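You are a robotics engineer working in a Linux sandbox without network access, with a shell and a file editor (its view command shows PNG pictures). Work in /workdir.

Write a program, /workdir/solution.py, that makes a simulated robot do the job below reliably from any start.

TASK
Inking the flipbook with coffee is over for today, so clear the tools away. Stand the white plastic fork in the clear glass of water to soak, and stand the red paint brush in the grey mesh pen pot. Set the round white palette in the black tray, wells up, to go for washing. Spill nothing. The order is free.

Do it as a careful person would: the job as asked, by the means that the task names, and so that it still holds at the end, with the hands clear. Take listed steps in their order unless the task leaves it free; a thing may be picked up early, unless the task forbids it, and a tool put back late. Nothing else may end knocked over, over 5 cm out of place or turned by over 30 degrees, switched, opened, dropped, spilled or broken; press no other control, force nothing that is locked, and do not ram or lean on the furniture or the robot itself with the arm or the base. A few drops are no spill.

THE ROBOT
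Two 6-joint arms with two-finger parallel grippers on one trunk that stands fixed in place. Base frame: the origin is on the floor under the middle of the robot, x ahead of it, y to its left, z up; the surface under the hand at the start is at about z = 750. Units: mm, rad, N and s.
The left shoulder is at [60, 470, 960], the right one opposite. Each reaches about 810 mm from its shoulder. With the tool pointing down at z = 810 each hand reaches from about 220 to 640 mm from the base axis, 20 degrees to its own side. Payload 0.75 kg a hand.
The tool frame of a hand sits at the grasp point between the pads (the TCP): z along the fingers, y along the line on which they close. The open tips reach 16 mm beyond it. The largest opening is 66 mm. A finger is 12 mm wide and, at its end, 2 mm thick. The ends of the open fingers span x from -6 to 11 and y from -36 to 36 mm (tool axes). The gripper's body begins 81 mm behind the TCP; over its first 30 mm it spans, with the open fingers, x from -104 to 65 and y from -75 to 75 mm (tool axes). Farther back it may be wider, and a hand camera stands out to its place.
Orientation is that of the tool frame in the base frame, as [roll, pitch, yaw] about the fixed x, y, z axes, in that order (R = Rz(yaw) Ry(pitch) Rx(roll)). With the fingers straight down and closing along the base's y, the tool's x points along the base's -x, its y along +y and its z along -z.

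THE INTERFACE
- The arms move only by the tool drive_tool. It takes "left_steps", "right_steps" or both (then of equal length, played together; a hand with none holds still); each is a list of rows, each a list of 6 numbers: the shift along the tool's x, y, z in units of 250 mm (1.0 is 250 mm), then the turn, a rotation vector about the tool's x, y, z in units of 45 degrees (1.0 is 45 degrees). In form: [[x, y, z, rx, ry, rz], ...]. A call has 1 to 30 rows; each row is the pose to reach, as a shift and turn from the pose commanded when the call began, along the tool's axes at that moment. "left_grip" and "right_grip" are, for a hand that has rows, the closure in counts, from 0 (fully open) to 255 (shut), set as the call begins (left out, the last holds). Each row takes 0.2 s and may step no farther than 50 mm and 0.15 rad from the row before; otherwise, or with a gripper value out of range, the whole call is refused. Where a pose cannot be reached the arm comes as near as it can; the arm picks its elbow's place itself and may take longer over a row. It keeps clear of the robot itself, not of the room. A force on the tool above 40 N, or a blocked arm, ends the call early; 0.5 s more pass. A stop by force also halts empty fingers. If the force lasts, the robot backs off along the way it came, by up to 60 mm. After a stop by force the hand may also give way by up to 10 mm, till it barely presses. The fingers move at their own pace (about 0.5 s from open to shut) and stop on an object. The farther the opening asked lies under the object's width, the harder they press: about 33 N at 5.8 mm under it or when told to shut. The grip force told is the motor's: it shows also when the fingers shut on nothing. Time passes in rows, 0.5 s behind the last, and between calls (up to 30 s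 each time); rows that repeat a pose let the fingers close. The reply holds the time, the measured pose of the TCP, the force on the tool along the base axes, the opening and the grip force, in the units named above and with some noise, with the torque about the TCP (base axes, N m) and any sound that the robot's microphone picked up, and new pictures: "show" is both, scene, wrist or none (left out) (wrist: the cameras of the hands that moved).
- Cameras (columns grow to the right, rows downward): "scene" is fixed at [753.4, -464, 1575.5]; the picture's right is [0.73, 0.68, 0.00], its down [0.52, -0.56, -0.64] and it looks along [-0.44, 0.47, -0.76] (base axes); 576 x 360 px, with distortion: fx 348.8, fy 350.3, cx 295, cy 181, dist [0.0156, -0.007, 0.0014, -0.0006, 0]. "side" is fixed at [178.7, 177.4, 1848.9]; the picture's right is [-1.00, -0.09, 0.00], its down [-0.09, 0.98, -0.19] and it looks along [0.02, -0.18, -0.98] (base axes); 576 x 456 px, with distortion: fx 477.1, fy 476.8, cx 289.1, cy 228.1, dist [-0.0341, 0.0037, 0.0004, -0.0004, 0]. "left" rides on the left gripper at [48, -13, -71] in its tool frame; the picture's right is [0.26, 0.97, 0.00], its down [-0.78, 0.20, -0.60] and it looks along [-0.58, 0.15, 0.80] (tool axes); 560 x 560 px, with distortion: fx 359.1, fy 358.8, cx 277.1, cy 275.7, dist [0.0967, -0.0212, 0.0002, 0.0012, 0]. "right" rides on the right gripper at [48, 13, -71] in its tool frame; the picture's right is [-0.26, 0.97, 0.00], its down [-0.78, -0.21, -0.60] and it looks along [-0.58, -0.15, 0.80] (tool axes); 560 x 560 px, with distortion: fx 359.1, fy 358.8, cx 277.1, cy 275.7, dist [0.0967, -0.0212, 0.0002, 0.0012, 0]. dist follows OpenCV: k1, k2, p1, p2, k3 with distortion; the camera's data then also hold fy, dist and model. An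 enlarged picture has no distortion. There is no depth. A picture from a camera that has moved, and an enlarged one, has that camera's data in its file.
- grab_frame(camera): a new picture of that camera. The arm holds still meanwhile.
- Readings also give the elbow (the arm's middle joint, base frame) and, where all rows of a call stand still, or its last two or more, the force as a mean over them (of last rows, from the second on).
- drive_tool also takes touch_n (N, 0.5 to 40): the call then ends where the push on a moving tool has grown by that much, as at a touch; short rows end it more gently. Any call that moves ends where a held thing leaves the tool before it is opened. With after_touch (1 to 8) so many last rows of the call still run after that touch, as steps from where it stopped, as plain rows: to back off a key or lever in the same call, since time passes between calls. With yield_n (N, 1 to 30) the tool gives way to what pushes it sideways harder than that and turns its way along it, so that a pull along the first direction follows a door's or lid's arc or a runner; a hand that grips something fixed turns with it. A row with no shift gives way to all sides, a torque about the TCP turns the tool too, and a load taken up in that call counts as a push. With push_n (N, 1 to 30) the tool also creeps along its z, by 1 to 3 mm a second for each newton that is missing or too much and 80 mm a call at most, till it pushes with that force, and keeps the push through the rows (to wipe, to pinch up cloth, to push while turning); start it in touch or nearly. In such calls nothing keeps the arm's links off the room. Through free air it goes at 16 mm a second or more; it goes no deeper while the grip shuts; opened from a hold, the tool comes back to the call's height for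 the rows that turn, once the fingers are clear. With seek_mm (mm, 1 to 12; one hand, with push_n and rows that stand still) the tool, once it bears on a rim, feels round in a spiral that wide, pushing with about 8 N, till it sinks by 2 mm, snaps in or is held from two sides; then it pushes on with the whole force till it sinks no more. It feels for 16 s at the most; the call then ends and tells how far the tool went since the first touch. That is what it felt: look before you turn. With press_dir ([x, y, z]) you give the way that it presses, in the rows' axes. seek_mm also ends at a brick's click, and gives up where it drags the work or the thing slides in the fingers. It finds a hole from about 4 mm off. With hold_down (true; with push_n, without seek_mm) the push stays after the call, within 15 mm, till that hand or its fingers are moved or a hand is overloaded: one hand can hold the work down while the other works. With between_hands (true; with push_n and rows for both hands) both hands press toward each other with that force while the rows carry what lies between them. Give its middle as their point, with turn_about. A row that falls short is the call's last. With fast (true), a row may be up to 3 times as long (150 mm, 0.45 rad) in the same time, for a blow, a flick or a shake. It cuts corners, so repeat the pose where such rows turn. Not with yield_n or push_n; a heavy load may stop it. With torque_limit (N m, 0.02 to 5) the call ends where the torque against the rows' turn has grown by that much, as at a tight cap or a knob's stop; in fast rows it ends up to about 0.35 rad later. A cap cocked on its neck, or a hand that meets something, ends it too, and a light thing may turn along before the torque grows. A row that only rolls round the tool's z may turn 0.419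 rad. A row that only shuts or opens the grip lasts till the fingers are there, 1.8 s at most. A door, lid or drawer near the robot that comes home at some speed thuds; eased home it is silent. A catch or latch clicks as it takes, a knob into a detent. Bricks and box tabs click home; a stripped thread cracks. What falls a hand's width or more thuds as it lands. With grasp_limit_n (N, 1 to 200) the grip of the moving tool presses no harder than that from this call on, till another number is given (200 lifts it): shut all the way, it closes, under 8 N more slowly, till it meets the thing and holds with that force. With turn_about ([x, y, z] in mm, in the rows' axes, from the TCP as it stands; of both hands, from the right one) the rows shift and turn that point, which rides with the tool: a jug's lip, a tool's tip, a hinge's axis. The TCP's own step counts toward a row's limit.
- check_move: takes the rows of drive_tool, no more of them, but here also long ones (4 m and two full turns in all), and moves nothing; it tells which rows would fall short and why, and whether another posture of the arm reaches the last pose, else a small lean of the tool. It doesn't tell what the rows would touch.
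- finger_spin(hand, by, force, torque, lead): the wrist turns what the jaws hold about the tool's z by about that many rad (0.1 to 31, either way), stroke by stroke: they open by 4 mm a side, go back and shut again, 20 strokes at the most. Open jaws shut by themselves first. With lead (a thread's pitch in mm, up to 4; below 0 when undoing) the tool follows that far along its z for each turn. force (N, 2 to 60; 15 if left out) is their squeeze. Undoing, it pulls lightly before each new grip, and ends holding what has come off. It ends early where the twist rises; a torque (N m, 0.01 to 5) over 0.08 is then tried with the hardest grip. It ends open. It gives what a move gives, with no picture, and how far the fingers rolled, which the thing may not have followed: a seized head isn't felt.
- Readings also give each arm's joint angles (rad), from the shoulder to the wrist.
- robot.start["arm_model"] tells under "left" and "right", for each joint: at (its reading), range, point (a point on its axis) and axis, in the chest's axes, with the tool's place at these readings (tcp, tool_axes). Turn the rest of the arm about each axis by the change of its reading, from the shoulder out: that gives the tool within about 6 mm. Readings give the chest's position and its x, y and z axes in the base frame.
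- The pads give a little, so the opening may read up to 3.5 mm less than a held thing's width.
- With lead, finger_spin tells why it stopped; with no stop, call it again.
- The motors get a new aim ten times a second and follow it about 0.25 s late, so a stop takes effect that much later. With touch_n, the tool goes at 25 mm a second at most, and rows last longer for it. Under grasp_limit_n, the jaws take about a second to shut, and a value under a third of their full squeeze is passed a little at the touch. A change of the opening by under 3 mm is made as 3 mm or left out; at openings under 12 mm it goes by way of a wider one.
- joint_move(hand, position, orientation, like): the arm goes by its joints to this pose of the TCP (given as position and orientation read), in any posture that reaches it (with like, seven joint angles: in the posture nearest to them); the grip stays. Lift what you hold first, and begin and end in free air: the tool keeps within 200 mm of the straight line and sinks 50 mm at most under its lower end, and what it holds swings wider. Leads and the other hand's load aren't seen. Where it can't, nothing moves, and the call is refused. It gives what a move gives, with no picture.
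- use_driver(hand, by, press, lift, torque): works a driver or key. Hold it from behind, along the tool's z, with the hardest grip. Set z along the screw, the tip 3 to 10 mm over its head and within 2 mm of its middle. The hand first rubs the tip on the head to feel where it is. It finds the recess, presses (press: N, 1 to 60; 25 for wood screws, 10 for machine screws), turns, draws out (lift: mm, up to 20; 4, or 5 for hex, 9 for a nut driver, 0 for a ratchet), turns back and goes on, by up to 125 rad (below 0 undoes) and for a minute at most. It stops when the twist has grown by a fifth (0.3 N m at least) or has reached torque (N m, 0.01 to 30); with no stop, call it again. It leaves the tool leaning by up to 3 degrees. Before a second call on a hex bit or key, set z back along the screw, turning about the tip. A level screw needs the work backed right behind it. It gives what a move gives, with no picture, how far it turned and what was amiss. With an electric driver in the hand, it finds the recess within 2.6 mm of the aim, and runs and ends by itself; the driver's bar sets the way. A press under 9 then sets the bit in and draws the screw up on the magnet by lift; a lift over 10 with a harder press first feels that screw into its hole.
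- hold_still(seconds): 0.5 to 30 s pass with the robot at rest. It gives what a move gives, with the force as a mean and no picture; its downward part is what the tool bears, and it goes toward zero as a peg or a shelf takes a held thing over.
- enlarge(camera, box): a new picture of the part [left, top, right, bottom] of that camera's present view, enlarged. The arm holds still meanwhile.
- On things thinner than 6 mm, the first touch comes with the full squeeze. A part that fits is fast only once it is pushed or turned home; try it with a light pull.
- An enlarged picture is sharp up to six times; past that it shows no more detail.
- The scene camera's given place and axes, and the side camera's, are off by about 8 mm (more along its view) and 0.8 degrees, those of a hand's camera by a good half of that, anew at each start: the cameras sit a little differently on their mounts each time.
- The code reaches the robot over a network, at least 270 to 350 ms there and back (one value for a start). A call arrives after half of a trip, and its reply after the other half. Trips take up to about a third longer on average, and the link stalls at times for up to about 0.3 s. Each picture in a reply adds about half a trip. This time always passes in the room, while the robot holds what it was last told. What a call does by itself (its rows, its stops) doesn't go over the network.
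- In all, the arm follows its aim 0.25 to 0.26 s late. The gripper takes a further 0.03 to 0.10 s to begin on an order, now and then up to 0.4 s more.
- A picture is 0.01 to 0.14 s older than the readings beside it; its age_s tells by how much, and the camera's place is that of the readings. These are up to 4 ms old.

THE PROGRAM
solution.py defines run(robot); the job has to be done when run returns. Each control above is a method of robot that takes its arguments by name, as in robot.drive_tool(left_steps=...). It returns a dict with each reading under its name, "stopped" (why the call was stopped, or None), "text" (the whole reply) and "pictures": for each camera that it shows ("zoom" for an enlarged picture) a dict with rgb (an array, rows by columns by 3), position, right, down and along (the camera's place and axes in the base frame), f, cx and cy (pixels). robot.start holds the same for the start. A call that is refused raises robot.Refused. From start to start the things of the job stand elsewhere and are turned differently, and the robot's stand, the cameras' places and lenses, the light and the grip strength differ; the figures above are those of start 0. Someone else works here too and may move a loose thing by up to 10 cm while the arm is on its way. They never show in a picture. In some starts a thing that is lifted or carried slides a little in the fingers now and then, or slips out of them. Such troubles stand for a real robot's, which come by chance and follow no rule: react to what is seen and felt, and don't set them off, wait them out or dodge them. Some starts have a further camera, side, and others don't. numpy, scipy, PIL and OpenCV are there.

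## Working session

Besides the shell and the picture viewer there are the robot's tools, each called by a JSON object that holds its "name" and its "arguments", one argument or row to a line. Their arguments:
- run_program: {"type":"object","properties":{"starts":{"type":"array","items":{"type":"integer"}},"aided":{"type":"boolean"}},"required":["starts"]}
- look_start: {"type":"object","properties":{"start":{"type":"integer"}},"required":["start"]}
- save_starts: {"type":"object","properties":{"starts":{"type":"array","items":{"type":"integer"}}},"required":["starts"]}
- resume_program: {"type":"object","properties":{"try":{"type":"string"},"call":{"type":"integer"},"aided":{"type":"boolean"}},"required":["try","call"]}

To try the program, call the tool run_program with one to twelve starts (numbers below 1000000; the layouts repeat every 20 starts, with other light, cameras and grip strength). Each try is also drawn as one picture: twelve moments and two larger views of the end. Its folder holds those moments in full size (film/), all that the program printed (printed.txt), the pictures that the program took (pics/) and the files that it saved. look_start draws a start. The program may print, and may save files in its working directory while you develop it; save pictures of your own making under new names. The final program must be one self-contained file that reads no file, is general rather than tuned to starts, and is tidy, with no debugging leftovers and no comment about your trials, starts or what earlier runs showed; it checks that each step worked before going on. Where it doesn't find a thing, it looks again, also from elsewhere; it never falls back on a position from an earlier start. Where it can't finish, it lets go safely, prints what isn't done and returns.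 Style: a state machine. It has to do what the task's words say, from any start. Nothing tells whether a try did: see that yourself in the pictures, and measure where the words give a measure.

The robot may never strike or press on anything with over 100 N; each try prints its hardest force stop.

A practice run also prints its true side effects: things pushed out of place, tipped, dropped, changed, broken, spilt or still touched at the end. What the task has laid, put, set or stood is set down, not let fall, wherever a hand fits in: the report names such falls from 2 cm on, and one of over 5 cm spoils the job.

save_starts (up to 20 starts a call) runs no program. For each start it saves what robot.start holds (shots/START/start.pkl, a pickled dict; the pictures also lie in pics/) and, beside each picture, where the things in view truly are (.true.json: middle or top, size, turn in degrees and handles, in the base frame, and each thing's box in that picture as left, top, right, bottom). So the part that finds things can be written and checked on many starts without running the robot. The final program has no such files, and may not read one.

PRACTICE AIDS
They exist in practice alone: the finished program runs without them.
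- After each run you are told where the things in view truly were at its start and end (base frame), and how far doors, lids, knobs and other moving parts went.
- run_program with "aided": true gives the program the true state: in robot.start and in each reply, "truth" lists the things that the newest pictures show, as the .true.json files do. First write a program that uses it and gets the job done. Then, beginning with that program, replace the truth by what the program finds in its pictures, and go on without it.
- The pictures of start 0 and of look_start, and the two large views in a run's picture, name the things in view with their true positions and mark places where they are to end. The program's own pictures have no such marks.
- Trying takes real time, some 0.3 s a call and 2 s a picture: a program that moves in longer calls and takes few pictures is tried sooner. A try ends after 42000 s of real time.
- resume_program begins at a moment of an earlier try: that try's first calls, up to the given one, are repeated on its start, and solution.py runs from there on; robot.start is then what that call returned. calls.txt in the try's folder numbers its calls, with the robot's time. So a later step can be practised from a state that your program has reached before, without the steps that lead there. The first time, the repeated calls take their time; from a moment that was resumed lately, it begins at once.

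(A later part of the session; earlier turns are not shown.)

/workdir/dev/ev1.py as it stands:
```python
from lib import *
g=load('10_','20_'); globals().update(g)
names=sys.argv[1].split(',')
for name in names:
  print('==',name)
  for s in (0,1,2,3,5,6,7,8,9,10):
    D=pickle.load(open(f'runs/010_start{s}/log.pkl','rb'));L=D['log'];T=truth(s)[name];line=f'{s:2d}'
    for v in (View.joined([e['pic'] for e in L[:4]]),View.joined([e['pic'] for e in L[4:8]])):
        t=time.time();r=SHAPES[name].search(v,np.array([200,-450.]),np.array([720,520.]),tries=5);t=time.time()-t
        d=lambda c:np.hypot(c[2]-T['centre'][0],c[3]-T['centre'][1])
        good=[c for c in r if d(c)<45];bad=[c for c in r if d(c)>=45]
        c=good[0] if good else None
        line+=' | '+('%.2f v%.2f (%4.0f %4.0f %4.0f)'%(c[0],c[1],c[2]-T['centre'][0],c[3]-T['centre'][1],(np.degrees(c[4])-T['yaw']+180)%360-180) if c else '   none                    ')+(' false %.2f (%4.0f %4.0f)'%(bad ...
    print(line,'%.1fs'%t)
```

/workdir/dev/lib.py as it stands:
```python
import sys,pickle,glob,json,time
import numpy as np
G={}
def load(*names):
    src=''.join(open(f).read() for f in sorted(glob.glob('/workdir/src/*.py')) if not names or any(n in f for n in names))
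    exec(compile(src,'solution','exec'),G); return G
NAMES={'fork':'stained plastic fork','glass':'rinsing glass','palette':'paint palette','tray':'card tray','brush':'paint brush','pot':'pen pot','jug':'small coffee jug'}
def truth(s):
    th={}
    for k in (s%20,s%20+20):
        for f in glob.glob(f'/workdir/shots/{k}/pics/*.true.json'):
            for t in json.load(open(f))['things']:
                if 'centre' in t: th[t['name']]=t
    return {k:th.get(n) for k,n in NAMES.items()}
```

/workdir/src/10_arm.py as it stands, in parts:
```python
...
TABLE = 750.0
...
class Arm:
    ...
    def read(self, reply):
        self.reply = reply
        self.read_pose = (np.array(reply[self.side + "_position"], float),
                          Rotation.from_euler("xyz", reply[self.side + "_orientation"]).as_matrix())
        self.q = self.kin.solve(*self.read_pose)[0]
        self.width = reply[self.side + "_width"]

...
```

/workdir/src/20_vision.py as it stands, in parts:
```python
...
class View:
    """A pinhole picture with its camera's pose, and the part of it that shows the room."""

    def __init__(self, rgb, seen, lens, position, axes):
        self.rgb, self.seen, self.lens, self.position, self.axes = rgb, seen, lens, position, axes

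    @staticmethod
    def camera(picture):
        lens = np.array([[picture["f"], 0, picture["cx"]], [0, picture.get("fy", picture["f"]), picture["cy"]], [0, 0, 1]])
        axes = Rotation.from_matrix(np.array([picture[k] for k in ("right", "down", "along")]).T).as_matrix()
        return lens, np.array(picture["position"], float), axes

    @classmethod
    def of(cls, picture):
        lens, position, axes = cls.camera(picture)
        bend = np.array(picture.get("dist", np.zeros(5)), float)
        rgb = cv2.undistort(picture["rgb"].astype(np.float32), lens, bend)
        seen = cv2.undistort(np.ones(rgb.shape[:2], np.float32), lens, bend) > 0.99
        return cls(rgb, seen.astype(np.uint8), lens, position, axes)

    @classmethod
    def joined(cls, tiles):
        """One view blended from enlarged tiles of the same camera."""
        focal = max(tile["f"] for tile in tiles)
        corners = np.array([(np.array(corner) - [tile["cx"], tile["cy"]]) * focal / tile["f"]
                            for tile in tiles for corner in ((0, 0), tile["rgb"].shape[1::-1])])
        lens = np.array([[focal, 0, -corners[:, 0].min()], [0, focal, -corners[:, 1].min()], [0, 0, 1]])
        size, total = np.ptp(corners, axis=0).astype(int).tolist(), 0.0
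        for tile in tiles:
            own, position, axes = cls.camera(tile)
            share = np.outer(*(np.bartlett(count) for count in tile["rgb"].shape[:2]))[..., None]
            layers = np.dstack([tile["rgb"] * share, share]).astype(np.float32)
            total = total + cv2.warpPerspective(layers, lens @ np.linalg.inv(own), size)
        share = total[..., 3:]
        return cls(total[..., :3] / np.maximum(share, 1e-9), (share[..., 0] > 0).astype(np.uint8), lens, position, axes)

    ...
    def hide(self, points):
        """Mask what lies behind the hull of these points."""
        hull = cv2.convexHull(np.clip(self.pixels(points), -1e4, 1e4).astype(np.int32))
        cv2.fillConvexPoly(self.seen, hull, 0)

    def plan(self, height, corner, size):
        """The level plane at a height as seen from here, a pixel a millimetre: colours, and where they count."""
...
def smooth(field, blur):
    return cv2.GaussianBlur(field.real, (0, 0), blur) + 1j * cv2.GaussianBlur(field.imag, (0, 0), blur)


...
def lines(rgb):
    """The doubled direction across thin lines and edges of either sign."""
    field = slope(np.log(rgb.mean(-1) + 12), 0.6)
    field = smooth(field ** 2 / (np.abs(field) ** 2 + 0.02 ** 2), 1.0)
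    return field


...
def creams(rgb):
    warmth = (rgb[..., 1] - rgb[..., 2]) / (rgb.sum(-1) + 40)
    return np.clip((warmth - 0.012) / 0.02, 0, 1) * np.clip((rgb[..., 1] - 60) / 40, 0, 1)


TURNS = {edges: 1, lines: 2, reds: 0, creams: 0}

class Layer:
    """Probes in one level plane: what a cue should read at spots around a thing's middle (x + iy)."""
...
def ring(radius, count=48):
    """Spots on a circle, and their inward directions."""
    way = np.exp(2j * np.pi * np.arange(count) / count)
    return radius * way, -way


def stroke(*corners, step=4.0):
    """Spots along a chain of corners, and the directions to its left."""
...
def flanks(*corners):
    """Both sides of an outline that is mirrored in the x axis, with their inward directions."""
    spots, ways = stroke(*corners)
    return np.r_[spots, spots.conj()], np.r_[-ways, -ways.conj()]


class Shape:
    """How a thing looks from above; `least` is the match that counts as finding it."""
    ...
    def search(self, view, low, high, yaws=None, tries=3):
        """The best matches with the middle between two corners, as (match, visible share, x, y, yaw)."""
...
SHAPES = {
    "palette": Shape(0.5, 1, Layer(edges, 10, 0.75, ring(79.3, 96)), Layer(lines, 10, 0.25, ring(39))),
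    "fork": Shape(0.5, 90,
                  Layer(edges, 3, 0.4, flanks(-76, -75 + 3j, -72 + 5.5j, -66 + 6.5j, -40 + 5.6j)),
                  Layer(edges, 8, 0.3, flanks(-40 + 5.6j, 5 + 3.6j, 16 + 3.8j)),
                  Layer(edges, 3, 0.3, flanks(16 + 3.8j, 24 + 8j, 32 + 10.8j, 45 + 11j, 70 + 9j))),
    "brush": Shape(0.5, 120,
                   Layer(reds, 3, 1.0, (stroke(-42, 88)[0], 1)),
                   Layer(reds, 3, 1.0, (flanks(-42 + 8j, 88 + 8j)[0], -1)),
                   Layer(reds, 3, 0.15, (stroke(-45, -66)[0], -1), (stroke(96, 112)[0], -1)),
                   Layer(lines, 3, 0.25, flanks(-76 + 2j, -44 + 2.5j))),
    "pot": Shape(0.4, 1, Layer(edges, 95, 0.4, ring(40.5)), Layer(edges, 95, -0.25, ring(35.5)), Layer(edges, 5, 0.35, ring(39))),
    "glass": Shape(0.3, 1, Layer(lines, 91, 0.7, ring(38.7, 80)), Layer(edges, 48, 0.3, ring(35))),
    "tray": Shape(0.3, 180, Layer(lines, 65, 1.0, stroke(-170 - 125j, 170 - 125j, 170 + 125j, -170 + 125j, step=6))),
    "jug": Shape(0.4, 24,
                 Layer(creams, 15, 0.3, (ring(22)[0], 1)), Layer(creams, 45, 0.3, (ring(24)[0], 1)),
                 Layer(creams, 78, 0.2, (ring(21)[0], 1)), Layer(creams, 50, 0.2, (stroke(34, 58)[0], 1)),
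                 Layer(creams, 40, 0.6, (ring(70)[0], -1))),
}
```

```bash
cd /workdir; cat > /tmp/a.py <<'E'
import sys;sys.path.insert(0,'dev')
from lib import *
g=load('10_','20_'); globals().update(g)
np.set_printoptions(precision=2,suppress=True,linewidth=220)
def ridges(rgb):
    L=np.log(rgb.mean(-1)+12); d=cv2.GaussianBlur(L,(0,0),.8)-cv2.GaussianBlur(L,(0,0),4)
    return d/(np.abs(d)+.05)
TURNS[ridges]=0
data=[]
for s in (0,1,2,3,5,6,7,8,9,10):
    D=pickle.load(open(f'runs/010_start{s}/log.pkl','rb'));L=D['log']
    for v in (View.joined([e['pic'] for e in L[:4]]),View.joined([e['pic'] for e in L[4:8]])): data.append((v,truth(s)))
for name,rim,tests in(('pot',Shape(0,1,Layer(lines,96,1,ring(38.5,80)),Layer(ridges,96,1,(ring(38.5,80)[0],1))),[(lines,96),(ridges,96),(edges,96),(edges,0),(edges,5),(edges,10),(lines,5),(ridges,5)]),
                 ('glass',SHAPES['glass'],[(lines,91),(ridges,91),(edges,91),(edges,40),(edges,44),(edges,48),(edges,52),(edges,56),(lines,48),(edges,0),(edges,8),(lines,0),(lines,8)])):
    C=[]
    for v,T in data:
        c=np.array(T[name]['centre'][:2]);r=rim.search(v,c-30,c+30)[0];C.append(np.array(r[2:4]))
    print(name,np.arange(28,45))
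    for cue,h in tests:
        P=[]
        for (v,T),c in zip(data,C):
            rgb,seen=v.plan(750+h,c-60,np.array([121,121]));f=cue(rgb)
            row=[]
            for r in range(28,45):
                sp,w=ring(r,90);w=w**TURNS[cue] if TURNS[cue] else 1+0*w
                row.append((f[np.rint(sp.imag+60).astype(int),np.rint(sp.real+60).astype(int)]*w.conj()).real.mean())
            P.append(row)
        P=np.array(P);print(cue.__name__,h,'obl',P[::2].mean(0));print(' '*len(cue.__name__),h,'top',P[1::2].mean(0))
E
python /tmp/a.py
```

```text
pot [28 29 30 31 32 33 34 35 36 37 38 39 40 41 42 43 44]
lines 96 obl [-0.02  0.    0.03  0.09  0.14  0.19  0.27  0.38  0.58  0.77  0.84  0.83  0.84  0.84  0.81  0.69  0.53]
      96 top [0.06 0.07 0.09 0.1  0.11 0.12 0.19 0.33 0.53 0.69 0.78 0.82 0.83 0.79 0.69 0.54 0.37]
ridges 96 obl [-0.11 -0.18 -0.21 -0.24 -0.26 -0.29 -0.31 -0.28 -0.13  0.31  0.72  0.83  0.74  0.6   0.28 -0.16 -0.34]
       96 top [ 0.04  0.02 -0.01 -0.08 -0.17 -0.22 -0.24 -0.22 -0.01  0.49  0.77  0.76  0.47  0.24 -0.25 -0.46 -0.51]
edges 96 obl [-0.07 -0.1  -0.15 -0.19 -0.22 -0.26 -0.35 -0.52 -0.7  -0.74 -0.66 -0.26  0.42  0.66  0.72  0.67  0.59]
      96 top [ 0.14  0.15  0.16  0.18  0.17  0.12 -0.05 -0.3  -0.46 -0.43 -0.28  0.23  0.7   0.79  0.67  0.48  0.3 ]
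edges 0 obl [0.08 0.07 0.1  0.13 0.17 0.21 0.26 0.3  0.36 0.4  0.44 0.5  0.53 0.52 0.47 0.3  0.12]
      0 top [0.15 0.18 0.2  0.22 0.23 0.23 0.21 0.19 0.2  0.25 0.34 0.33 0.31 0.34 0.37 0.29 0.1 ]
edges 5 obl [0.14 0.19 0.21 0.22 0.22 0.2  0.15 0.12 0.12 0.16 0.19 0.24 0.3  0.34 0.42 0.5  0.53]
      5 top [0.18 0.21 0.24 0.27 0.28 0.29 0.26 0.2  0.12 0.08 0.12 0.18 0.29 0.4  0.54 0.54 0.31]
edges 10 obl [ 0.15  0.18  0.2   0.22  0.22  0.22  0.18  0.09 -0.05 -0.18 -0.22 -0.07  0.27  0.48  0.62  0.61  0.54]
      10 top [ 0.2   0.24  0.27  0.29  0.29  0.3   0.3   0.25  0.09 -0.16 -0.18  0.09  0.41  0.6   0.66  0.6   0.35]
lines 5 obl [-0.02 -0.02 -0.    0.02  0.06  0.1   0.18  0.25  0.34  0.43  0.52  0.61  0.66  0.67  0.67  0.66  0.61]
      5 top [0.07 0.12 0.18 0.24 0.3  0.33 0.35 0.36 0.39 0.42 0.48 0.57 0.65 0.67 0.65 0.56 0.46]
ridges 5 obl [ 0.15  0.13  0.11  0.11  0.11  0.11  0.14  0.16  0.21  0.25  0.28  0.26  0.24  0.28  0.26  0.12 -0.08]
       5 top [ 0.17  0.18  0.18  0.18  0.18  0.18  0.16  0.17  0.2   0.23  0.28  0.38  0.44  0.29 -0.04 -0.29 -0.43]
glass [28 29 30 31 32 33 34 35 36 37 38 39 40 41 42 43 44]
lines 91 obl [0.04 0.04 0.05 0.07 0.11 0.14 0.17 0.22 0.31 0.44 0.56 0.63 0.61 0.54 0.43 0.29 0.15]
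      91 top [0.05 0.05 0.05 0.05 0.07 0.11 0.18 0.27 0.4  0.54 0.66 0.75 0.74 0.63 0.43 0.24 0.12]
ridges 91 obl [ 0.02  0.02  0.02  0.03  0.08  0.09  0.13  0.18  0.23  0.25  0.23  0.06 -0.07 -0.15 -0.19 -0.23 -0.2 ]
       91 top [ 0.09  0.1   0.11  0.12  0.14  0.14  0.14  0.1   0.04  0.14  0.45  0.52  0.07 -0.32 -0.55 -0.52 -0.4 ]
edges 91 obl [-0.06 -0.07 -0.06 -0.04 -0.03 -0.01 -0.02  0.01  0.09  0.19  0.25  0.28  0.3   0.26  0.18  0.11  0.09]
      91 top [0.12 0.12 0.13 0.14 0.17 0.21 0.28 0.28 0.15 0.05 0.13 0.43 0.69 0.7  0.48 0.17 0.  ]
edges 40 obl [0.04 0.07 0.08 0.06 0.05 0.07 0.13 0.17 0.25 0.31 0.36 0.36 0.33 0.3  0.25 0.19 0.16]
      40 top [0.12 0.14 0.17 0.23 0.33 0.4  0.45 0.4  0.28 0.18 0.12 0.18 0.23 0.22 0.21 0.17 0.14]
edges 44 obl [0.12 0.14 0.14 0.16 0.18 0.19 0.23 0.25 0.28 0.29 0.29 0.26 0.22 0.19 0.16 0.14 0.11]
      44 top [0.08 0.11 0.18 0.29 0.38 0.45 0.51 0.48 0.32 0.13 0.03 0.06 0.17 0.21 0.21 0.19 0.17]
edges 48 obl [0.18 0.22 0.24 0.26 0.28 0.29 0.34 0.32 0.24 0.15 0.11 0.12 0.13 0.13 0.12 0.11 0.1 ]
      48 top [ 0.05  0.11  0.21  0.31  0.4   0.47  0.54  0.53  0.37  0.12 -0.01 -0.02  0.1   0.19  0.22  0.21  0.19]
edges 52 obl [0.29 0.3  0.28 0.25 0.22 0.2  0.2  0.19 0.18 0.15 0.12 0.1  0.08 0.09 0.1  0.1  0.09]
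      52 top [ 0.05  0.14  0.22  0.32  0.41  0.48  0.53  0.52  0.4   0.15 -0.02 -0.05  0.04  0.14  0.22  0.21  0.18]
edges 56 obl [0.22 0.2  0.16 0.13 0.13 0.13 0.15 0.17 0.19 0.18 0.16 0.11 0.08 0.06 0.05 0.05 0.07]
      56 top [ 0.1   0.17  0.23  0.32  0.4   0.45  0.49  0.48  0.41  0.21  0.01 -0.04  0.02  0.1   0.19  0.19  0.17]
lines 48 obl [ 0.14  0.18  0.23  0.27  0.3   0.31  0.28  0.24  0.19  0.14  0.12  0.11  0.08  0.05 -0.   -0.04 -0.06]
      48 top [0.15 0.18 0.24 0.34 0.44 0.5  0.51 0.46 0.37 0.31 0.28 0.25 0.23 0.22 0.23 0.24 0.25]
edges 0 obl [0.24 0.26 0.25 0.24 0.21 0.21 0.23 0.24 0.23 0.19 0.16 0.13 0.09 0.08 0.06 0.04 0.02]
      0 top [0.13 0.1  0.1  0.08 0.09 0.17 0.28 0.35 0.37 0.29 0.16 0.09 0.1  0.14 0.16 0.16 0.14]
edges 8 obl [0.08 0.07 0.09 0.14 0.2  0.27 0.33 0.35 0.34 0.3  0.25 0.2  0.16 0.15 0.12 0.11 0.08]
      8 top [0.15 0.14 0.1  0.06 0.05 0.1  0.21 0.32 0.35 0.35 0.31 0.23 0.19 0.18 0.16 0.15 0.11]
lines 0 obl [0.26 0.25 0.23 0.2  0.18 0.18 0.19 0.19 0.17 0.15 0.12 0.08 0.05 0.03 0.01 0.01 0.01]
      0 top [0.12 0.16 0.22 0.27 0.3  0.34 0.4  0.44 0.43 0.37 0.3  0.26 0.23 0.23 0.22 0.21 0.17]
lines 8 obl [0.08 0.09 0.12 0.17 0.23 0.27 0.3  0.31 0.29 0.25 0.21 0.16 0.12 0.1  0.08 0.08 0.07]
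      8 top [0.12 0.13 0.17 0.23 0.31 0.36 0.42 0.48 0.5  0.46 0.39 0.33 0.29 0.26 0.22 0.16 0.11]
```

```bash
cd /workdir; python - <<'E'
import re
s=open('src/20_vision.py').read()
a=s.index('    "pot": Shape(');b=s.index('    "tray": Shape(')
s=s[:a]+'''    "pot": Shape(0.45, 1, Layer(lines, 96, 0.2, ring(39.5)), Layer(edges, 96, -0.25, ring(37)),
                 Layer(edges, 96, 0.25, ring(41.5)), Layer(edges, 10, 0.3, ring(42))),
    "glass": Shape(0.3, 1, Layer(lines, 91, 0.6, ring(39.5, 80)), Layer(edges, 47, 0.25, ring(34.3)), Layer(lines, 6, 0.15, ring(35))),
'''+s[b:]
s=s.replace("(stroke(-42, 88)[0], 1)","(stroke(-42, 80)[0], 1)").replace("flanks(-42 + 8j, 88 + 8j)","flanks(-42 + 8j, 80 + 8j)")
open('src/20_vision.py','w').write(s)
s=open('dev/ev1.py').read()
s=s.replace("        t=time.time();r=","""        if name=='glass':
            c=SHAPES['pot'].search(v,np.array([200,-450.]),np.array([720,520.]))[0];sp=ring(44)[0]+c[2]+1j*c[3]
            v.hide(np.array([(p.real,p.imag,z) for p in sp for z in(750,850)]))
        t=time.time();r=""").replace("T=truth(s)[name];","T=truth(s)[name] or dict(centre=[560+50*(truth(s)['tray']['centre'][0]>400),truth(s)['tray']['centre'][1]-470],yaw=-65);")
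open('dev/ev1.py','w').write(s)
E
python dev/ev1.py pot,glass,tray,jug
```

```text
== pot
 0 | 0.82 v1.00 (  -7   -1   78) false 0.29 ( 593  -71) | 0.83 v1.00 (  -3   -2   78) false 0.38 ( 339   43) 0.1s
 1 | 0.84 v1.00 (  11   17   77) false 0.28 ( 618  -88) | 0.80 v1.00 ( -19    5   77) false 0.27 ( 320 -130) 0.1s
 2 | 0.79 v1.00 (   1  -17  149) false 0.22 ( 347  200) | 0.68 v1.00 (  -3  -14  149) false 0.39 ( 630   68) 0.1s
 3 | 0.81 v1.00 ( -18   13   93) false 0.32 ( 593   15) | 0.77 v1.00 (  -3    3   93) false 0.42 ( 417   67) 0.1s
 5 | 0.77 v1.00 (   5   -3 -171) false 0.29 ( 571  251) | 0.76 v1.00 ( -16    0 -171) false 0.38 ( 326  173) 0.1s
 6 | 0.57 v1.00 ( -24    8  170) false 0.32 ( 211  115) | 0.82 v1.00 (   3    0  170) false 0.41 ( 237  106) 0.1s
 7 | 0.78 v1.00 (   3   -3  -80) false 0.25 ( 583    3) | 0.79 v1.00 ( -14   -6  -80) false 0.37 ( 280  -57) 0.1s
 8 | 0.80 v1.00 (   4  -16 -107) false 0.26 ( 297    7) | 0.69 v1.00 (   0    9 -107) false 0.41 ( 295   39) 0.1s
 9 | 0.66 v1.00 (  -8  -19   61) false 0.32 ( 329   -1) | 0.73 v1.00 (  13   -8   61) false 0.37 ( 558   -4) 0.1s
10 | 0.68 v1.00 (  -4   16 -141) false 0.37 ( 387  -10) | 0.76 v1.00 (   0   -4 -141) false 0.41 ( 389  -32) 0.1s
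== glass
 0 | 0.61 v1.00 (  -7    0   55) false 0.34 ( 590  -72) | 0.71 v1.00 (  -4   -4   55) false 0.31 ( 544  -17) 0.1s
 1 | 0.63 v1.00 (   9   18   80) false 0.35 ( 618  -88) | 0.56 v1.00 ( -20    5   80) false 0.28 ( 553   -7) 0.1s
 2 | 0.40 v1.00 (   8  -31 -170) false 0.32 ( 639  217) | 0.70 v1.00 (  -3  -15 -170) false 0.44 ( 634   74) 0.1s
 3 | 0.56 v1.00 ( -17   18  -14) false 0.37 ( 592   15) | 0.69 v1.00 (  -4    5  -14) false 0.43 ( 587   44) 0.1s
 5 | 0.53 v1.00 (   5   -3  121) false 0.26 ( 572  244) | 0.71 v1.00 ( -15    0  121) false 0.43 ( 602  166) 0.1s
 6 | 0.48 v1.00 ( -28   14 -107) false 0.33 ( 652   27) | 0.73 v1.00 (   3   -2 -107) false 0.31 ( 601   96) 0.1s
 7 | 0.50 v0.83 (   3   -4  131) false 0.35 ( 585   -1) | 0.65 v1.00 ( -14   -5  131) false 0.39 ( 563  -37) 0.1s
 8 | 0.46 v1.00 (   9  -16  130) false 0.27 ( 551  435) | 0.68 v1.00 (  -1    9  130) false 0.48 ( 579   37) 0.1s
 9 | 0.49 v1.00 (  -9  -15   71) false 0.26 ( 566   78) | 0.61 v1.00 (  13   -9   71) false 0.43 ( 561    1) 0.1s
10 | 0.57 v1.00 (  -4   22   53) false 0.36 ( 643 -121) | 0.71 v1.00 (   2   -2   53) false 0.41 ( 620  -88) 0.1s
== tray
 0 | 0.86 v1.00 (  -1   -1   90) false 0.82 ( 325  259) | 0.85 v1.00 (  -6   -6   90) false 0.66 ( 448  255) 1.2s
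 1 | 0.60 v1.00 (  12   23   90) false 0.67 ( 462  370) | 0.83 v1.00 ( -22    5  -90) false 0.79 ( 318  165) 1.2s
 2 | 0.54 v1.00 (   5  -38   90) false 0.65 ( 341  -23) | 0.88 v1.00 (  -1  -18   90) false 0.80 ( 365  292) 1.1s
 3 | 0.64 v1.00 ( -11   22   90) false 0.72 ( 311  -20) | 0.83 v1.00 (  -3    5   90)                        1.2s
 5 | 0.84 v1.00 (   5    2   90) false 0.70 ( 351  411) | 0.73 v1.00 ( -13    0   90) false 0.61 ( 344  410) 1.2s
 6 | 0.62 v1.00 ( -31   10  -90) false 0.61 ( 495  498) | 0.67 v1.00 (  -3   -3   91) false 0.60 ( 313   11) 1.2s
 7 | 0.61 v0.87 ( -27   -4  -91) false 0.64 ( 417  255) | 0.87 v1.00 ( -10   -2   90)                        1.2s
 8 | 0.89 v1.00 (  11  -24   89) false 0.70 ( 414  235) | 0.90 v1.00 (   1   12   90)                        1.3s
 9 | 0.60 v0.86 (   3   -7  -90) false 0.65 ( 329  -45) | 0.88 v1.00 (  13  -13   90)                        1.2s
10 | 0.60 v1.00 ( -18   32  -90) false 0.68 ( 509  422) | 0.90 v1.00 (   2    1   90) false 0.81 ( 370  211) 1.2s
== jug
 0 | 0.68 v1.00 ( -12   15    5)                        | 0.83 v1.00 ( -10   11    7) false 0.77 ( 502 -447) 0.8s
 1 | 0.66 v1.00 (   2   31    5)                        | 0.73 v1.00 ( -25   17    1)                        0.8s
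 2 | 0.79 v0.88 (  -8   16  -48)                        | 0.87 v1.00 (  -6   -3    1) false 0.69 ( 557 -424) 0.8s
 3 | 0.68 v1.00 ( -21   29    5) false 0.61 ( 533 -172) | 0.70 v1.00 (  -8   17    1) false 0.66 ( 512 -450) 0.8s
 5 | 0.60 v1.00 (  26  -31  162) false 0.60 ( 566 -323) |    none                     false 0.67 ( 542 -310) 0.8s
 6 | 0.75 v1.00 ( -14   15   -2)                        | 0.84 v1.00 (  -3   13    3) false 0.77 ( 559 -400) 0.8s
 7 | 0.89 v1.00 (  -5   12    1)                        | 0.78 v1.00 ( -18    5   -1) false 0.68 ( 511 -450) 0.8s
 8 | 0.81 v1.00 (  -4   -6 -122)                        | 0.80 v1.00 (  -4   20    3) false 0.67 ( 512 -446) 0.9s
 9 | 0.92 v1.00 (  -6    2    1)                        | 0.82 v1.00 (   6    6    1) false 0.66 ( 526 -454) 0.8s
10 | 0.79 v1.00 (  -5   31    7)                        | 0.78 v1.00 (  -2   10    1)                        0.8s
```

```bash
cd /workdir; cat > /tmp/a.py <<'E'
import sys;sys.path.insert(0,'dev')
from lib import *
g=load('10_','20_'); globals().update(g)
rows=[]
for s in (1,2,6,7,9,10):
    D=pickle.load(open(f'runs/010_start{s}/log.pkl','rb'));L=D['log'];c=np.array(truth(s)['tray']['centre'][:2]);ims=[]
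    for v in (View.joined([e['pic'] for e in L[:4]]),View.joined([e['pic'] for e in L[4:8]]),View.of(L[10]['pic'])):
        rgb,seen=v.plan(815,c-[230,180],np.array([460,360]))
        ims.append(np.transpose((255*(rgb[...,::-1]/255)**.6).astype(np.uint8),(1,0,2))[::-1,::-1])
    rows.append(np.vstack(ims))
cv2.imwrite('dev/g.png',np.hstack(rows))
for s in (0,1,2,3,6,7,8,9,10):
    D=pickle.load(open(f'runs/010_start{s}/log.pkl','rb'));L=D['log'];T=truth(s);ty=T['tray']['centre'][1];tx=T['tray']['centre'][0];out=[]
    for v in (View.joined([e['pic'] for e in L[:4]]),View.joined([e['pic'] for e in L[4:8]]),View.of(L[9]['pic']),View.of(L[12]['pic'])):
        for c,z in(((tx+190,ty-470),790),(T['palette']['centre'][:2],760),((tx+160,ty-740),780)):
            rgb,seen=v.plan(z,np.array(c)-40.,np.array([80,80]));px=rgb[(seen>0)&(rgb[...,1]>90)]
            out.append('%4.0f %4.0f'%(1000*np.median((px[:,1]-px[:,2])/(px.sum(1)+40)),1000*np.median((px[:,0]-px[:,1])/(px.sum(1)+40))) if len(px)>200 else '   -    -')
        out.append('|')
    print(s,*out)
E
python /tmp/a.py
```

```text
0   30   28   -6   14    -    - |   43   23    8    7   18   15 |   31   14    -    -   62   32 |   43   20    2    0   70   43 |
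1   29    1   -7  -13    -    - |   29    1   -7  -12   46   12 |   20   -1   -7  -11    -    - |   31    4   -7  -11    -    - |
2   40   17    6    1    -    - |   33   13    8    1   53   27 |   35   18    -    -   37   23 |   34   18    2    3    -    - |
3   30    1    1   -7    -    - |   27    6    7    0   46   18 |   11  -16    -    -   -3  -17 |   18  -12   -0   -6   32   -2 |
6   51   17   12    0    -    - |   47   18   15    3   66   31 |   42   17    -    -   24   12 |   45   19   12    3   74   37 |
7   47   12   10   -5   60   21 |   42   24    6    8   24   19 |   37   20    8    8   21   16 |   37   21    7    6    -    - |
8   28    7   -4   -7    -    - |   36   13    1   -2   54   26 |   38   19    8    5   36   21 |   41   19    4    1   54   31 |
9   39   24    4    8   50   34 |   36   17    7    5   59   33 |   39   19    7    3   21   13 |   40   20    1    1   17   10 |
10   36   15   -1   -0    -    - |   34   14   -2    0   55   30 |   38   15    8    1   67   33 |   45   18    8    1   67   33 |
```

View /workdir/dev/g.png

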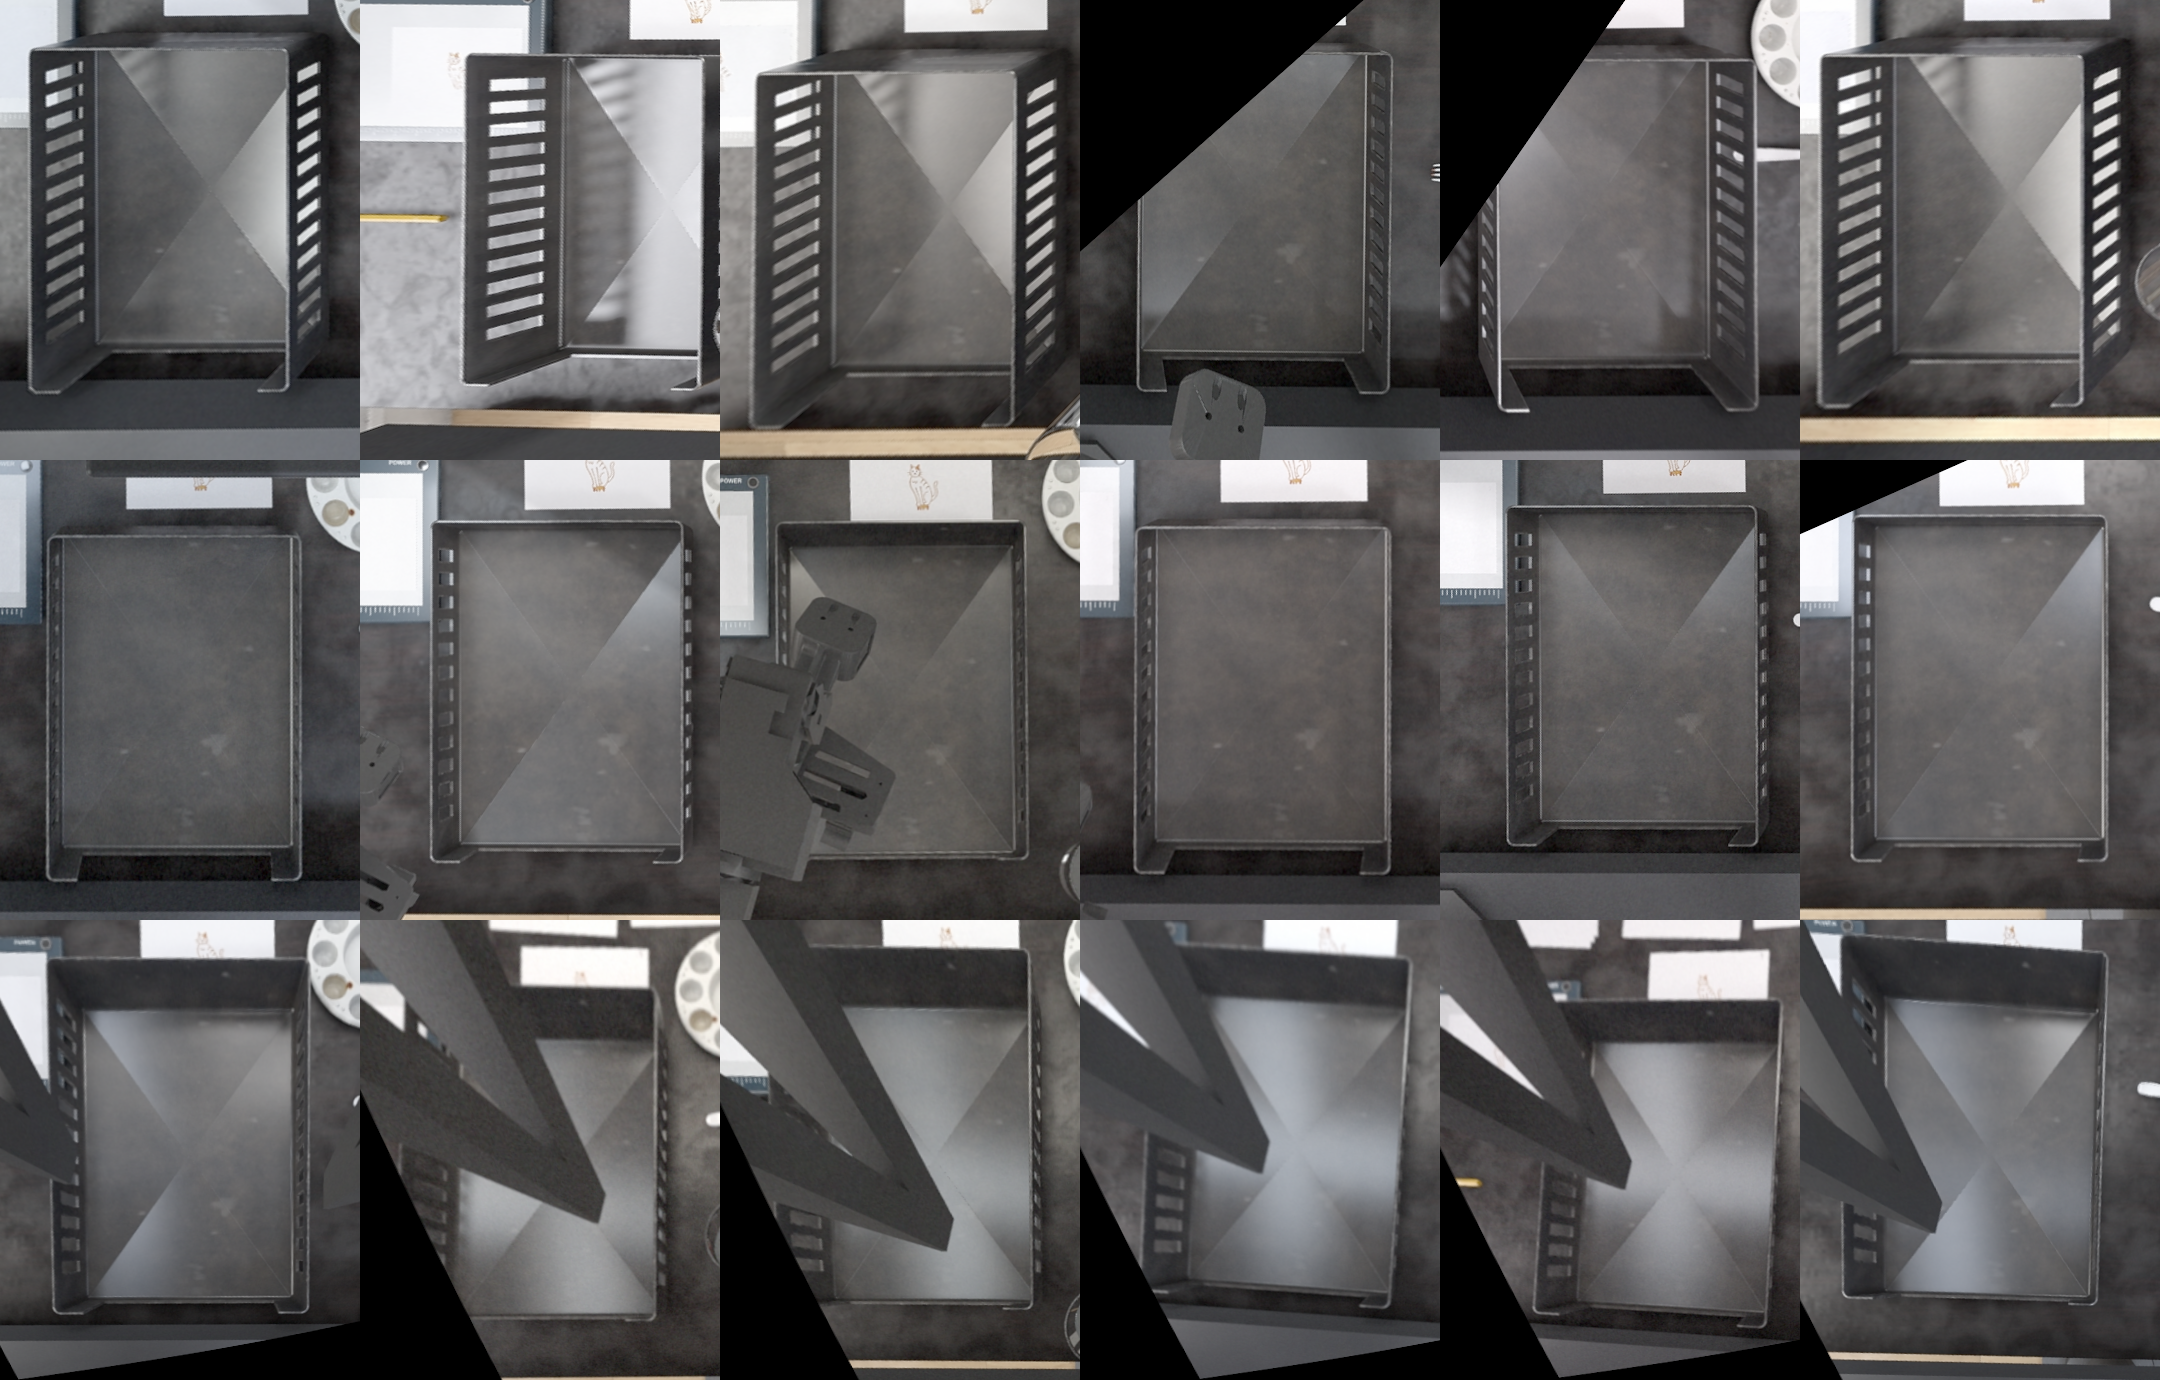

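```bash
cd /workdir; python - <<'E'
s=open('src/20_vision.py').read()
a=s.index('    "tray": Shape(')
s=s[:a]+'''    "tray": Shape(0.3, 180,
                  Layer(bands, 65, 0.55, flanks(-166 + 126j, 171 + 126j, 171)),
                  Layer(bands, 65, 0.1, flanks(-171 + 100j, -171 + 124j)),
                  Layer(bands, 65, -0.1, flanks(-215 + 126j, -180 + 126j), flanks(180 + 126j, 215 + 126j),
                        flanks(171 + 135j, 171 + 170j)),
                  Layer(bands, 8, 0.1, flanks(-169, -169 + 95j)),
                  Layer(bands, 4, 0.3, flanks(-150 - 109j, 150 + 109j))),
    "jug": Shape(0.4, 24,
                 Layer(creams, 20, 0.3, (ring(27)[0], 1)), Layer(creams, 55, 0.25, (ring(21)[0], 1)),
                 Layer(creams, 79, 0.25, (ring(21)[0], 1)), Layer(creams, 60, 0.2, (stroke(30, 56)[0], 1)),
                 Layer(creams, 40, 0.6, (ring(70)[0], -1))),
}
'''
s=s.replace('''    field = smooth(field ** 2 / (np.abs(field) ** 2 + 0.02 ** 2), 1.0)
    return field
''','''    return smooth(field ** 2 / (np.abs(field) ** 2 + 0.02 ** 2), 1.0)


def bands(rgb):
    """Lines, spread by a few millimetres."""
    field = smooth(lines(rgb), 2.5)
    return field / np.hypot(np.abs(field), 0.25)
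''').replace("lines: 2,","lines: 2, bands: 2,")
a=s.index('    warmth =');b=s.index('\n\nTURNS')
s=s[:a]+'''    warmth = (rgb[..., 0] - rgb[..., 2]) / (rgb.sum(-1) + 40)
    return np.clip((0.034 - np.abs(warmth - 0.047)) / 0.015, 0, 1) * np.clip((rgb[..., 1] - 50) / 40, 0, 1)
'''+s[b:]
s=s.replace('''    @classmethod
    def of(''','''    @staticmethod
    def balanced(rgb):
        """The colours with the whitest things made neutral."""
        clear = rgb[rgb.max(-1) < 250]
        white = np.median(clear[clear.min(-1) >= np.percentile(clear.min(-1), 98)], axis=0) + 1
        return rgb * np.clip(white.mean() / white, 0.9, 1.1)

    @classmethod
    def of(''').replace("return cls(rgb, seen","return cls(cls.balanced(rgb), seen").replace("        return cls(total[..., :3] / np.maximum(share, 1e-9), (share","        rgb = cls.balanced(total[..., :3] / np.maximum(share, 1e-9))\n        return cls(rgb, (share")
open('src/20_vision.py','w').write(s)
E
python dev/ev1.py tray,jug
```

```text
== tray
 0 | 0.89 v1.00 (  -5    0   90)                        | 0.84 v1.00 (  -5   -6   90)                        6.2s
 1 | 0.88 v1.00 (   9   21   90)                        | 0.76 v1.00 ( -19    5   90) false 0.48 ( 320  164) 7.0s
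 2 | 0.53 v1.00 (   6  -40  -91) false 0.52 ( 421  260) | 0.87 v1.00 (  -2  -18   90)                        7.2s
 3 | 0.84 v1.00 ( -18   21   90)                        | 0.86 v1.00 (  -4    5   90)                        7.0s
 5 | 0.85 v1.00 (   3    1   90) false 0.53 ( 421  466) | 0.70 v1.00 ( -14    0   90)                        7.0s
 6 | 0.78 v1.00 ( -16   15  -90)                        | 0.60 v1.00 (  -2   -3   90)                        6.5s
 7 | 0.63 v0.77 (   7   -5   89) false 0.38 ( 297  -58) | 0.77 v1.00 ( -11   -3   90)                        6.4s
 8 | 0.66 v1.00 (  12  -23   89) false 0.44 ( 408  235) | 0.83 v1.00 (   0   11   90)                        6.6s
 9 | 0.67 v0.83 (  -6   -7   90) false 0.40 ( 330  -48) | 0.83 v1.00 (  13  -12   90)                        6.7s
10 | 0.82 v1.00 (   0   28   90)                        | 0.85 v0.97 (   1    0   90)                        6.7s
== jug
 0 |    none                     false 0.73 ( 420  467) | 0.72 v1.00 ( -12   10   -4)                        0.8s
 1 | 0.75 v1.00 (   0   32   -2)                        | 0.78 v1.00 ( -27   15   -1)                        0.8s
 2 | 0.64 v0.74 (  -8  -10  -51)                        | 0.88 v1.00 (  -9   -2    1) false 0.48 ( 599 -204) 0.8s
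 3 | 0.77 v1.00 ( -23   31    5)                        | 0.85 v1.00 (  -8   17    1) false 0.47 ( 545   18) 0.8s
 5 | 0.44 v1.00 (  18  -15  157) false 0.36 ( 650 -121) | 0.73 v1.00 ( -19   10   -6) false 0.55 ( 585 -330) 0.8s
 6 | 0.50 v1.00 ( -15   15   -4) false 0.45 ( 525  234) | 0.74 v1.00 (  -7   15    1) false 0.59 ( 582 -114) 0.7s
 7 | 0.77 v1.00 (  -4    9   -6)                        | 0.59 v1.00 ( -17    3    3) false 0.48 ( 523  -11) 0.7s
 8 | 0.85 v1.00 (  -6   -7 -104)                        | 0.72 v1.00 (  -4   17    1)                        0.8s
 9 | 0.86 v1.00 (  -5    6  118)                        | 0.83 v1.00 (   6    6    1)                        0.8s
10 | 0.71 v1.00 (  -7   34   -4)                        | 0.81 v1.00 (  -2    6   -1)                        0.8s
```

```bash
cd /workdir; python - <<'E'
s=open('src/20_vision.py').read()
a=s.index('TURNS = {')
s=s[:a]+'''TURNS = {edges: 1, lines: 2, bands: 2, reds: 0, creams: 0}


def ring(weight, radius, count=48):
    """Probes on a circle, facing inward."""
    way = np.exp(2j * np.pi * np.arange(count) / count)
    return weight, radius * way, -way


def flanks(weight, *corners, step=4.0):
    """Probes along a chain of corners and along its mirror image in the x axis, facing inward."""
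    spots, ways = [], []
    for a, b in zip(corners, corners[1:]):
        count = int(abs(b - a) / step) + 1
        spots += [a + (b - a) * (k + 0.5) / count for k in range(count)]
        ways += [-1j * (b - a) / abs(b - a)] * count
    return weight, np.r_[spots, np.conj(spots)], np.r_[ways, np.conj(ways)]


class Layer:
    """Probes in one level plane: what a cue should read at spots (x + iy) around a thing's middle."""

    def __init__(self, cue, height, *parts):
        self.cue, self.height = cue, TABLE + height
        self.spots = np.concatenate([spots for _, spots, _ in parts])
        self.wants = np.concatenate([weight * ways ** TURNS[cue] / len(ways) for weight, _, ways in parts])

    def turned(self, yaw):
        spin = np.exp(1j * np.asarray(yaw))[..., None]
        return self.spots * spin, self.wants * spin ** TURNS[self.cue]


class Shape:
    """How a thing looks from above; `least` is the match that counts as seeing it."""

    def __init__(self, *layers, least, yaws=1, cell=3):
        self.layers, self.least, self.cell = layers, least, cell
        self.yaws = np.arange(yaws) * 2 * np.pi / yaws
        self.radius = cell * int(max(np.abs(layer.spots).max() for layer in layers) / cell + 6)

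    def search(self, view, low, high, tries=3):
        """The best matches with the middle between two corners, as (match, visible share, x, y, yaw)."""
        corner = np.floor(low) - self.radius
        size = self.cell * ((high - low) // self.cell + 1).astype(int) + 2 * self.radius
        plans = {height: view.plan(height, corner, size) for height in {layer.height for layer in self.layers}}
        if not any(seen.any() for _, seen in plans.values()):
            return []
        masks = [plans[layer.height][1] for layer in self.layers]
        fields = [(layer.cue(plans[layer.height][0]) * mask).astype(np.complex64) for layer, mask in zip(self.layers, masks)]
        scores = sum(self.sweep(layer, field) for layer, field in zip(self.layers, fields))
        found = []
        for _ in range(tries):
            turned, row, column = np.unravel_index(scores.argmax(), scores.shape)
            alike = np.cos(self.yaws - self.yaws[turned]) > 0.5
            scores[alike, max(row - 4, 0):row + 5, max(column - 4, 0):column + 5] = -1.0
            spot = self.cell * (column + 1j * row) + (self.radius + self.cell // 2) * (1 + 1j)
            match, share, spot, yaw = self.refine(fields, masks, spot, self.yaws[turned])
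            found.append((match, share, spot.real + corner[0], spot.imag + corner[1], yaw))
        return sorted(found, reverse=True)

    def sweep(self, layer, field):
        """A layer's match in each cell and at each yaw."""
        shrink = 1 / self.cell
        coarse = cv2.resize(np.dstack([field.real, field.imag]), None, fx=shrink, fy=shrink, interpolation=cv2.INTER_AREA)
        half, scores = self.radius // self.cell, []
        for spots, wants in zip(*layer.turned(self.yaws)):
            kernel = np.zeros((2 * half + 1, 2 * half + 1), np.complex64)
            np.add.at(kernel, self.index(spots * shrink + half * (1 + 1j)), wants)
            scores.append(cv2.matchTemplate(coarse, np.dstack([kernel.real, kernel.imag]), cv2.TM_CCORR))
        return np.array(scores)

    def refine(self, fields, masks, spot, yaw):
        """The best match within a few millimetres and a step of yaw."""
        steps = np.arange(-self.cell - 2, self.cell + 3)
        middles = (spot + steps + 1j * steps[:, None]).reshape(-1, 1, 1)
        yaws = yaw + (np.linspace(-1.25, 1.25, 11) * self.yaws[1] if len(self.yaws) > 1 else np.zeros(1))
        match = shown = whole = 0.0
        for layer, field, mask in zip(self.layers, fields, masks):
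            spots, wants = layer.turned(yaws)
            at = self.index(middles + spots)
            match = match + (field[at] * wants.conj()).real.sum(-1)
            shown = shown + (mask[at] * np.abs(wants)).sum(-1)
            whole += np.abs(layer.wants).sum()
        best = np.unravel_index(match.argmax(), match.shape)
        return match[best], shown[best] / whole, middles[best[0], 0, 0], yaws[best[1]]

    @staticmethod
    def index(spots):
        return np.rint(spots.imag).astype(int), np.rint(spots.real).astype(int)


SHAPES = {
    "palette": Shape(Layer(edges, 10, ring(0.75, 79.3, 96)), Layer(lines, 10, ring(0.25, 39)), least=0.52),
    "pot": Shape(Layer(lines, 96, ring(0.2, 39.5)), Layer(edges, 96, ring(-0.25, 37), ring(0.25, 41.5)),
                 Layer(edges, 10, ring(0.3, 42)), least=0.52),
    "jug": Shape(Layer(creams, 20, ring(0.2, 26)), Layer(edges, 20, ring(0.25, 30)),
                 Layer(creams, 60, ring(0.15, 20), flanks(0.15, 30, 56), ring(-0.3, 72)),
                 Layer(creams, 79, ring(0.1, 21)), Layer(lines, 79, ring(0.15, 22)), least=0.5, yaws=24),
    "glass": Shape(Layer(lines, 91, ring(0.6, 39.5, 80)), Layer(edges, 47, ring(0.25, 34.3)),
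                   Layer(lines, 6, ring(0.15, 35)), least=0.4),
    "tray": Shape(Layer(bands, 65, flanks(0.55, -166 + 126j, 171 + 126j, 171), flanks(0.1, -171 + 100j, -171 + 124j),
                        flanks(-0.03, -215 + 126j, -180 + 126j), flanks(-0.03, 180 + 126j, 215 + 126j),
                        flanks(-0.04, 171 + 135j, 171 + 170j)),
                  Layer(bands, 5, flanks(0.1, -169, -169 + 95j), flanks(0.25, -150 - 109j, 150 + 109j)),
                  least=0.55, yaws=120, cell=5),
    "fork": Shape(Layer(edges, 3, flanks(0.33, -76, -75 + 3j, -72 + 5.5j, -66 + 6.5j, -40 + 5.6j),
                        flanks(0.37, 16 + 3.8j, 24 + 8j, 32 + 10.8j, 45 + 11j, 70 + 9j)),
                  Layer(edges, 8, flanks(0.3, -40 + 5.6j, 5 + 3.6j, 16 + 3.8j)), least=0.72, yaws=90),
    "brush": Shape(Layer(reds, 3, flanks(0.8, -42, 80), flanks(-0.8, -42 + 8j, 80 + 8j),
                         flanks(-0.1, -66, -45), flanks(-0.1, 96, 112)),
                   Layer(lines, 3, flanks(0.2, -88 + 2j, -44 + 2.5j)), least=0.55, yaws=120),
}
'''
open('src/20_vision.py','w').write(s)
E
python dev/ev1.py tray,jug,brush
```

```text
== tray
 0 | 0.85 v1.00 (  -4   -1   90)                        | 0.81 v1.00 (  -5   -6   90)                        1.1s
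 1 | 0.85 v1.00 (  10   21   90) false 0.44 ( 416  180) | 0.75 v1.00 ( -19    5   90) false 0.48 ( 319  164) 1.1s
 2 |    none                     false 0.53 ( 422  260) | 0.84 v1.00 (  -2  -18   90)                        1.2s
 3 | 0.81 v1.00 ( -18   21   90) false 0.45 ( 312  280) | 0.84 v1.00 (  -4    5   90)                        1.2s
 5 | 0.82 v1.00 (   3    2   90) false 0.51 ( 421  466) | 0.68 v1.00 ( -14    0   90) false 0.36 ( 338  410) 1.1s
 6 | 0.75 v1.00 ( -15   14  -90)                        | 0.59 v1.00 (  -2   -2   90) false 0.39 ( 319   12) 1.1s
 7 | 0.61 v0.76 (   7   -5   89) false 0.38 ( 297  -58) | 0.76 v1.00 ( -11   -3   90)                        1.1s
 8 | 0.65 v1.00 (  11  -23   89) false 0.43 ( 411  236) | 0.81 v1.00 (   0   11   90) false 0.46 ( 318  -27) 1.1s
 9 | 0.65 v0.83 (  -6   -7   90) false 0.40 ( 330  -48) | 0.80 v1.00 (  13  -13   90) false 0.44 ( 380  215) 1.1s
10 | 0.78 v1.00 (   0   27  -90) false 0.42 ( 457  237) | 0.82 v0.97 (   1    0   90) false 0.41 ( 372  211) 1.1s
== jug
 0 | 0.60 v1.00 ( -10    8    1) false 0.53 ( 392  163) | 0.66 v1.00 ( -12   13    1)                        0.8s
 1 | 0.63 v1.00 (   4   28   -6)                        | 0.66 v1.00 ( -25   21    1)                        0.8s
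 2 | 0.52 v0.74 (  -8  -10  -51)                        | 0.85 v1.00 ( -10   -1   -6) false 0.38 ( 601 -207) 0.8s
 3 | 0.65 v1.00 ( -19   24    1) false 0.48 ( 524 -166) | 0.82 v1.00 (  -9   19    1) false 0.35 ( 542   70) 0.8s
 5 | 0.38 v1.00 (  21  -20  159) false 0.40 ( 654 -127) | 0.72 v1.00 ( -17   12   -6)                        0.9s
 6 | 0.50 v1.00 ( -15   16   -6) false 0.38 ( 530  263) | 0.71 v1.00 (  -7   19    1)                        0.8s
 7 | 0.74 v1.00 (  -4    9   -6)                        | 0.54 v1.00 ( -16    8   -6) false 0.34 ( 512  -59) 0.9s
 8 | 0.74 v1.00 (  -5   -6 -126)                        | 0.64 v1.00 (  -5   23    1)                        0.8s
 9 | 0.72 v1.00 (  -7    2  125)                        | 0.81 v1.00 (   8    5   -6)                        0.8s
10 | 0.64 v1.00 (  -2   26   -6)                        | 0.67 v1.00 (  -3   11    1)                        0.8s
== brush
 0 | 0.86 v1.00 (  -6   -1    1)                        | 0.86 v1.00 (  -4    0    0)                        1.2s
 1 | 0.92 v1.00 (   4   18   -1) false 0.78 ( 643 -185) | 0.91 v1.00 ( -24    5    0)                        1.3s
 2 | 0.94 v1.00 (   3  -24   -1)                        | 0.84 v1.00 (  -4  -20    1)                        1.3s
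 3 | 0.92 v1.00 ( -13   17    1)                        | 0.90 v1.00 (   0    7    1)                        1.2s
 5 | 0.57 v1.00 (   6    0    1)                        | 0.94 v1.00 ( -17    3    0)                        1.2s
 6 | 0.93 v1.00 ( -15    7    2)                        | 0.86 v1.00 (   3    4    1)                        1.3s
 7 | 0.94 v1.00 (   2    1   -1)                        | 0.92 v1.00 ( -13   -3    0)                        1.2s
 8 | 0.95 v1.00 (   6  -16    0)                        | 0.77 v1.00 (   4    8    0)                        1.2s
 9 | 0.79 v1.00 (  -2  -15    0) false 0.69 ( 417 -320) | 0.94 v1.00 (  17   -6    0)                        1.3s
10 | 0.93 v1.00 (   1   18    0)                        | 0.86 v1.00 (   3    3   -0)                        1.3s
```

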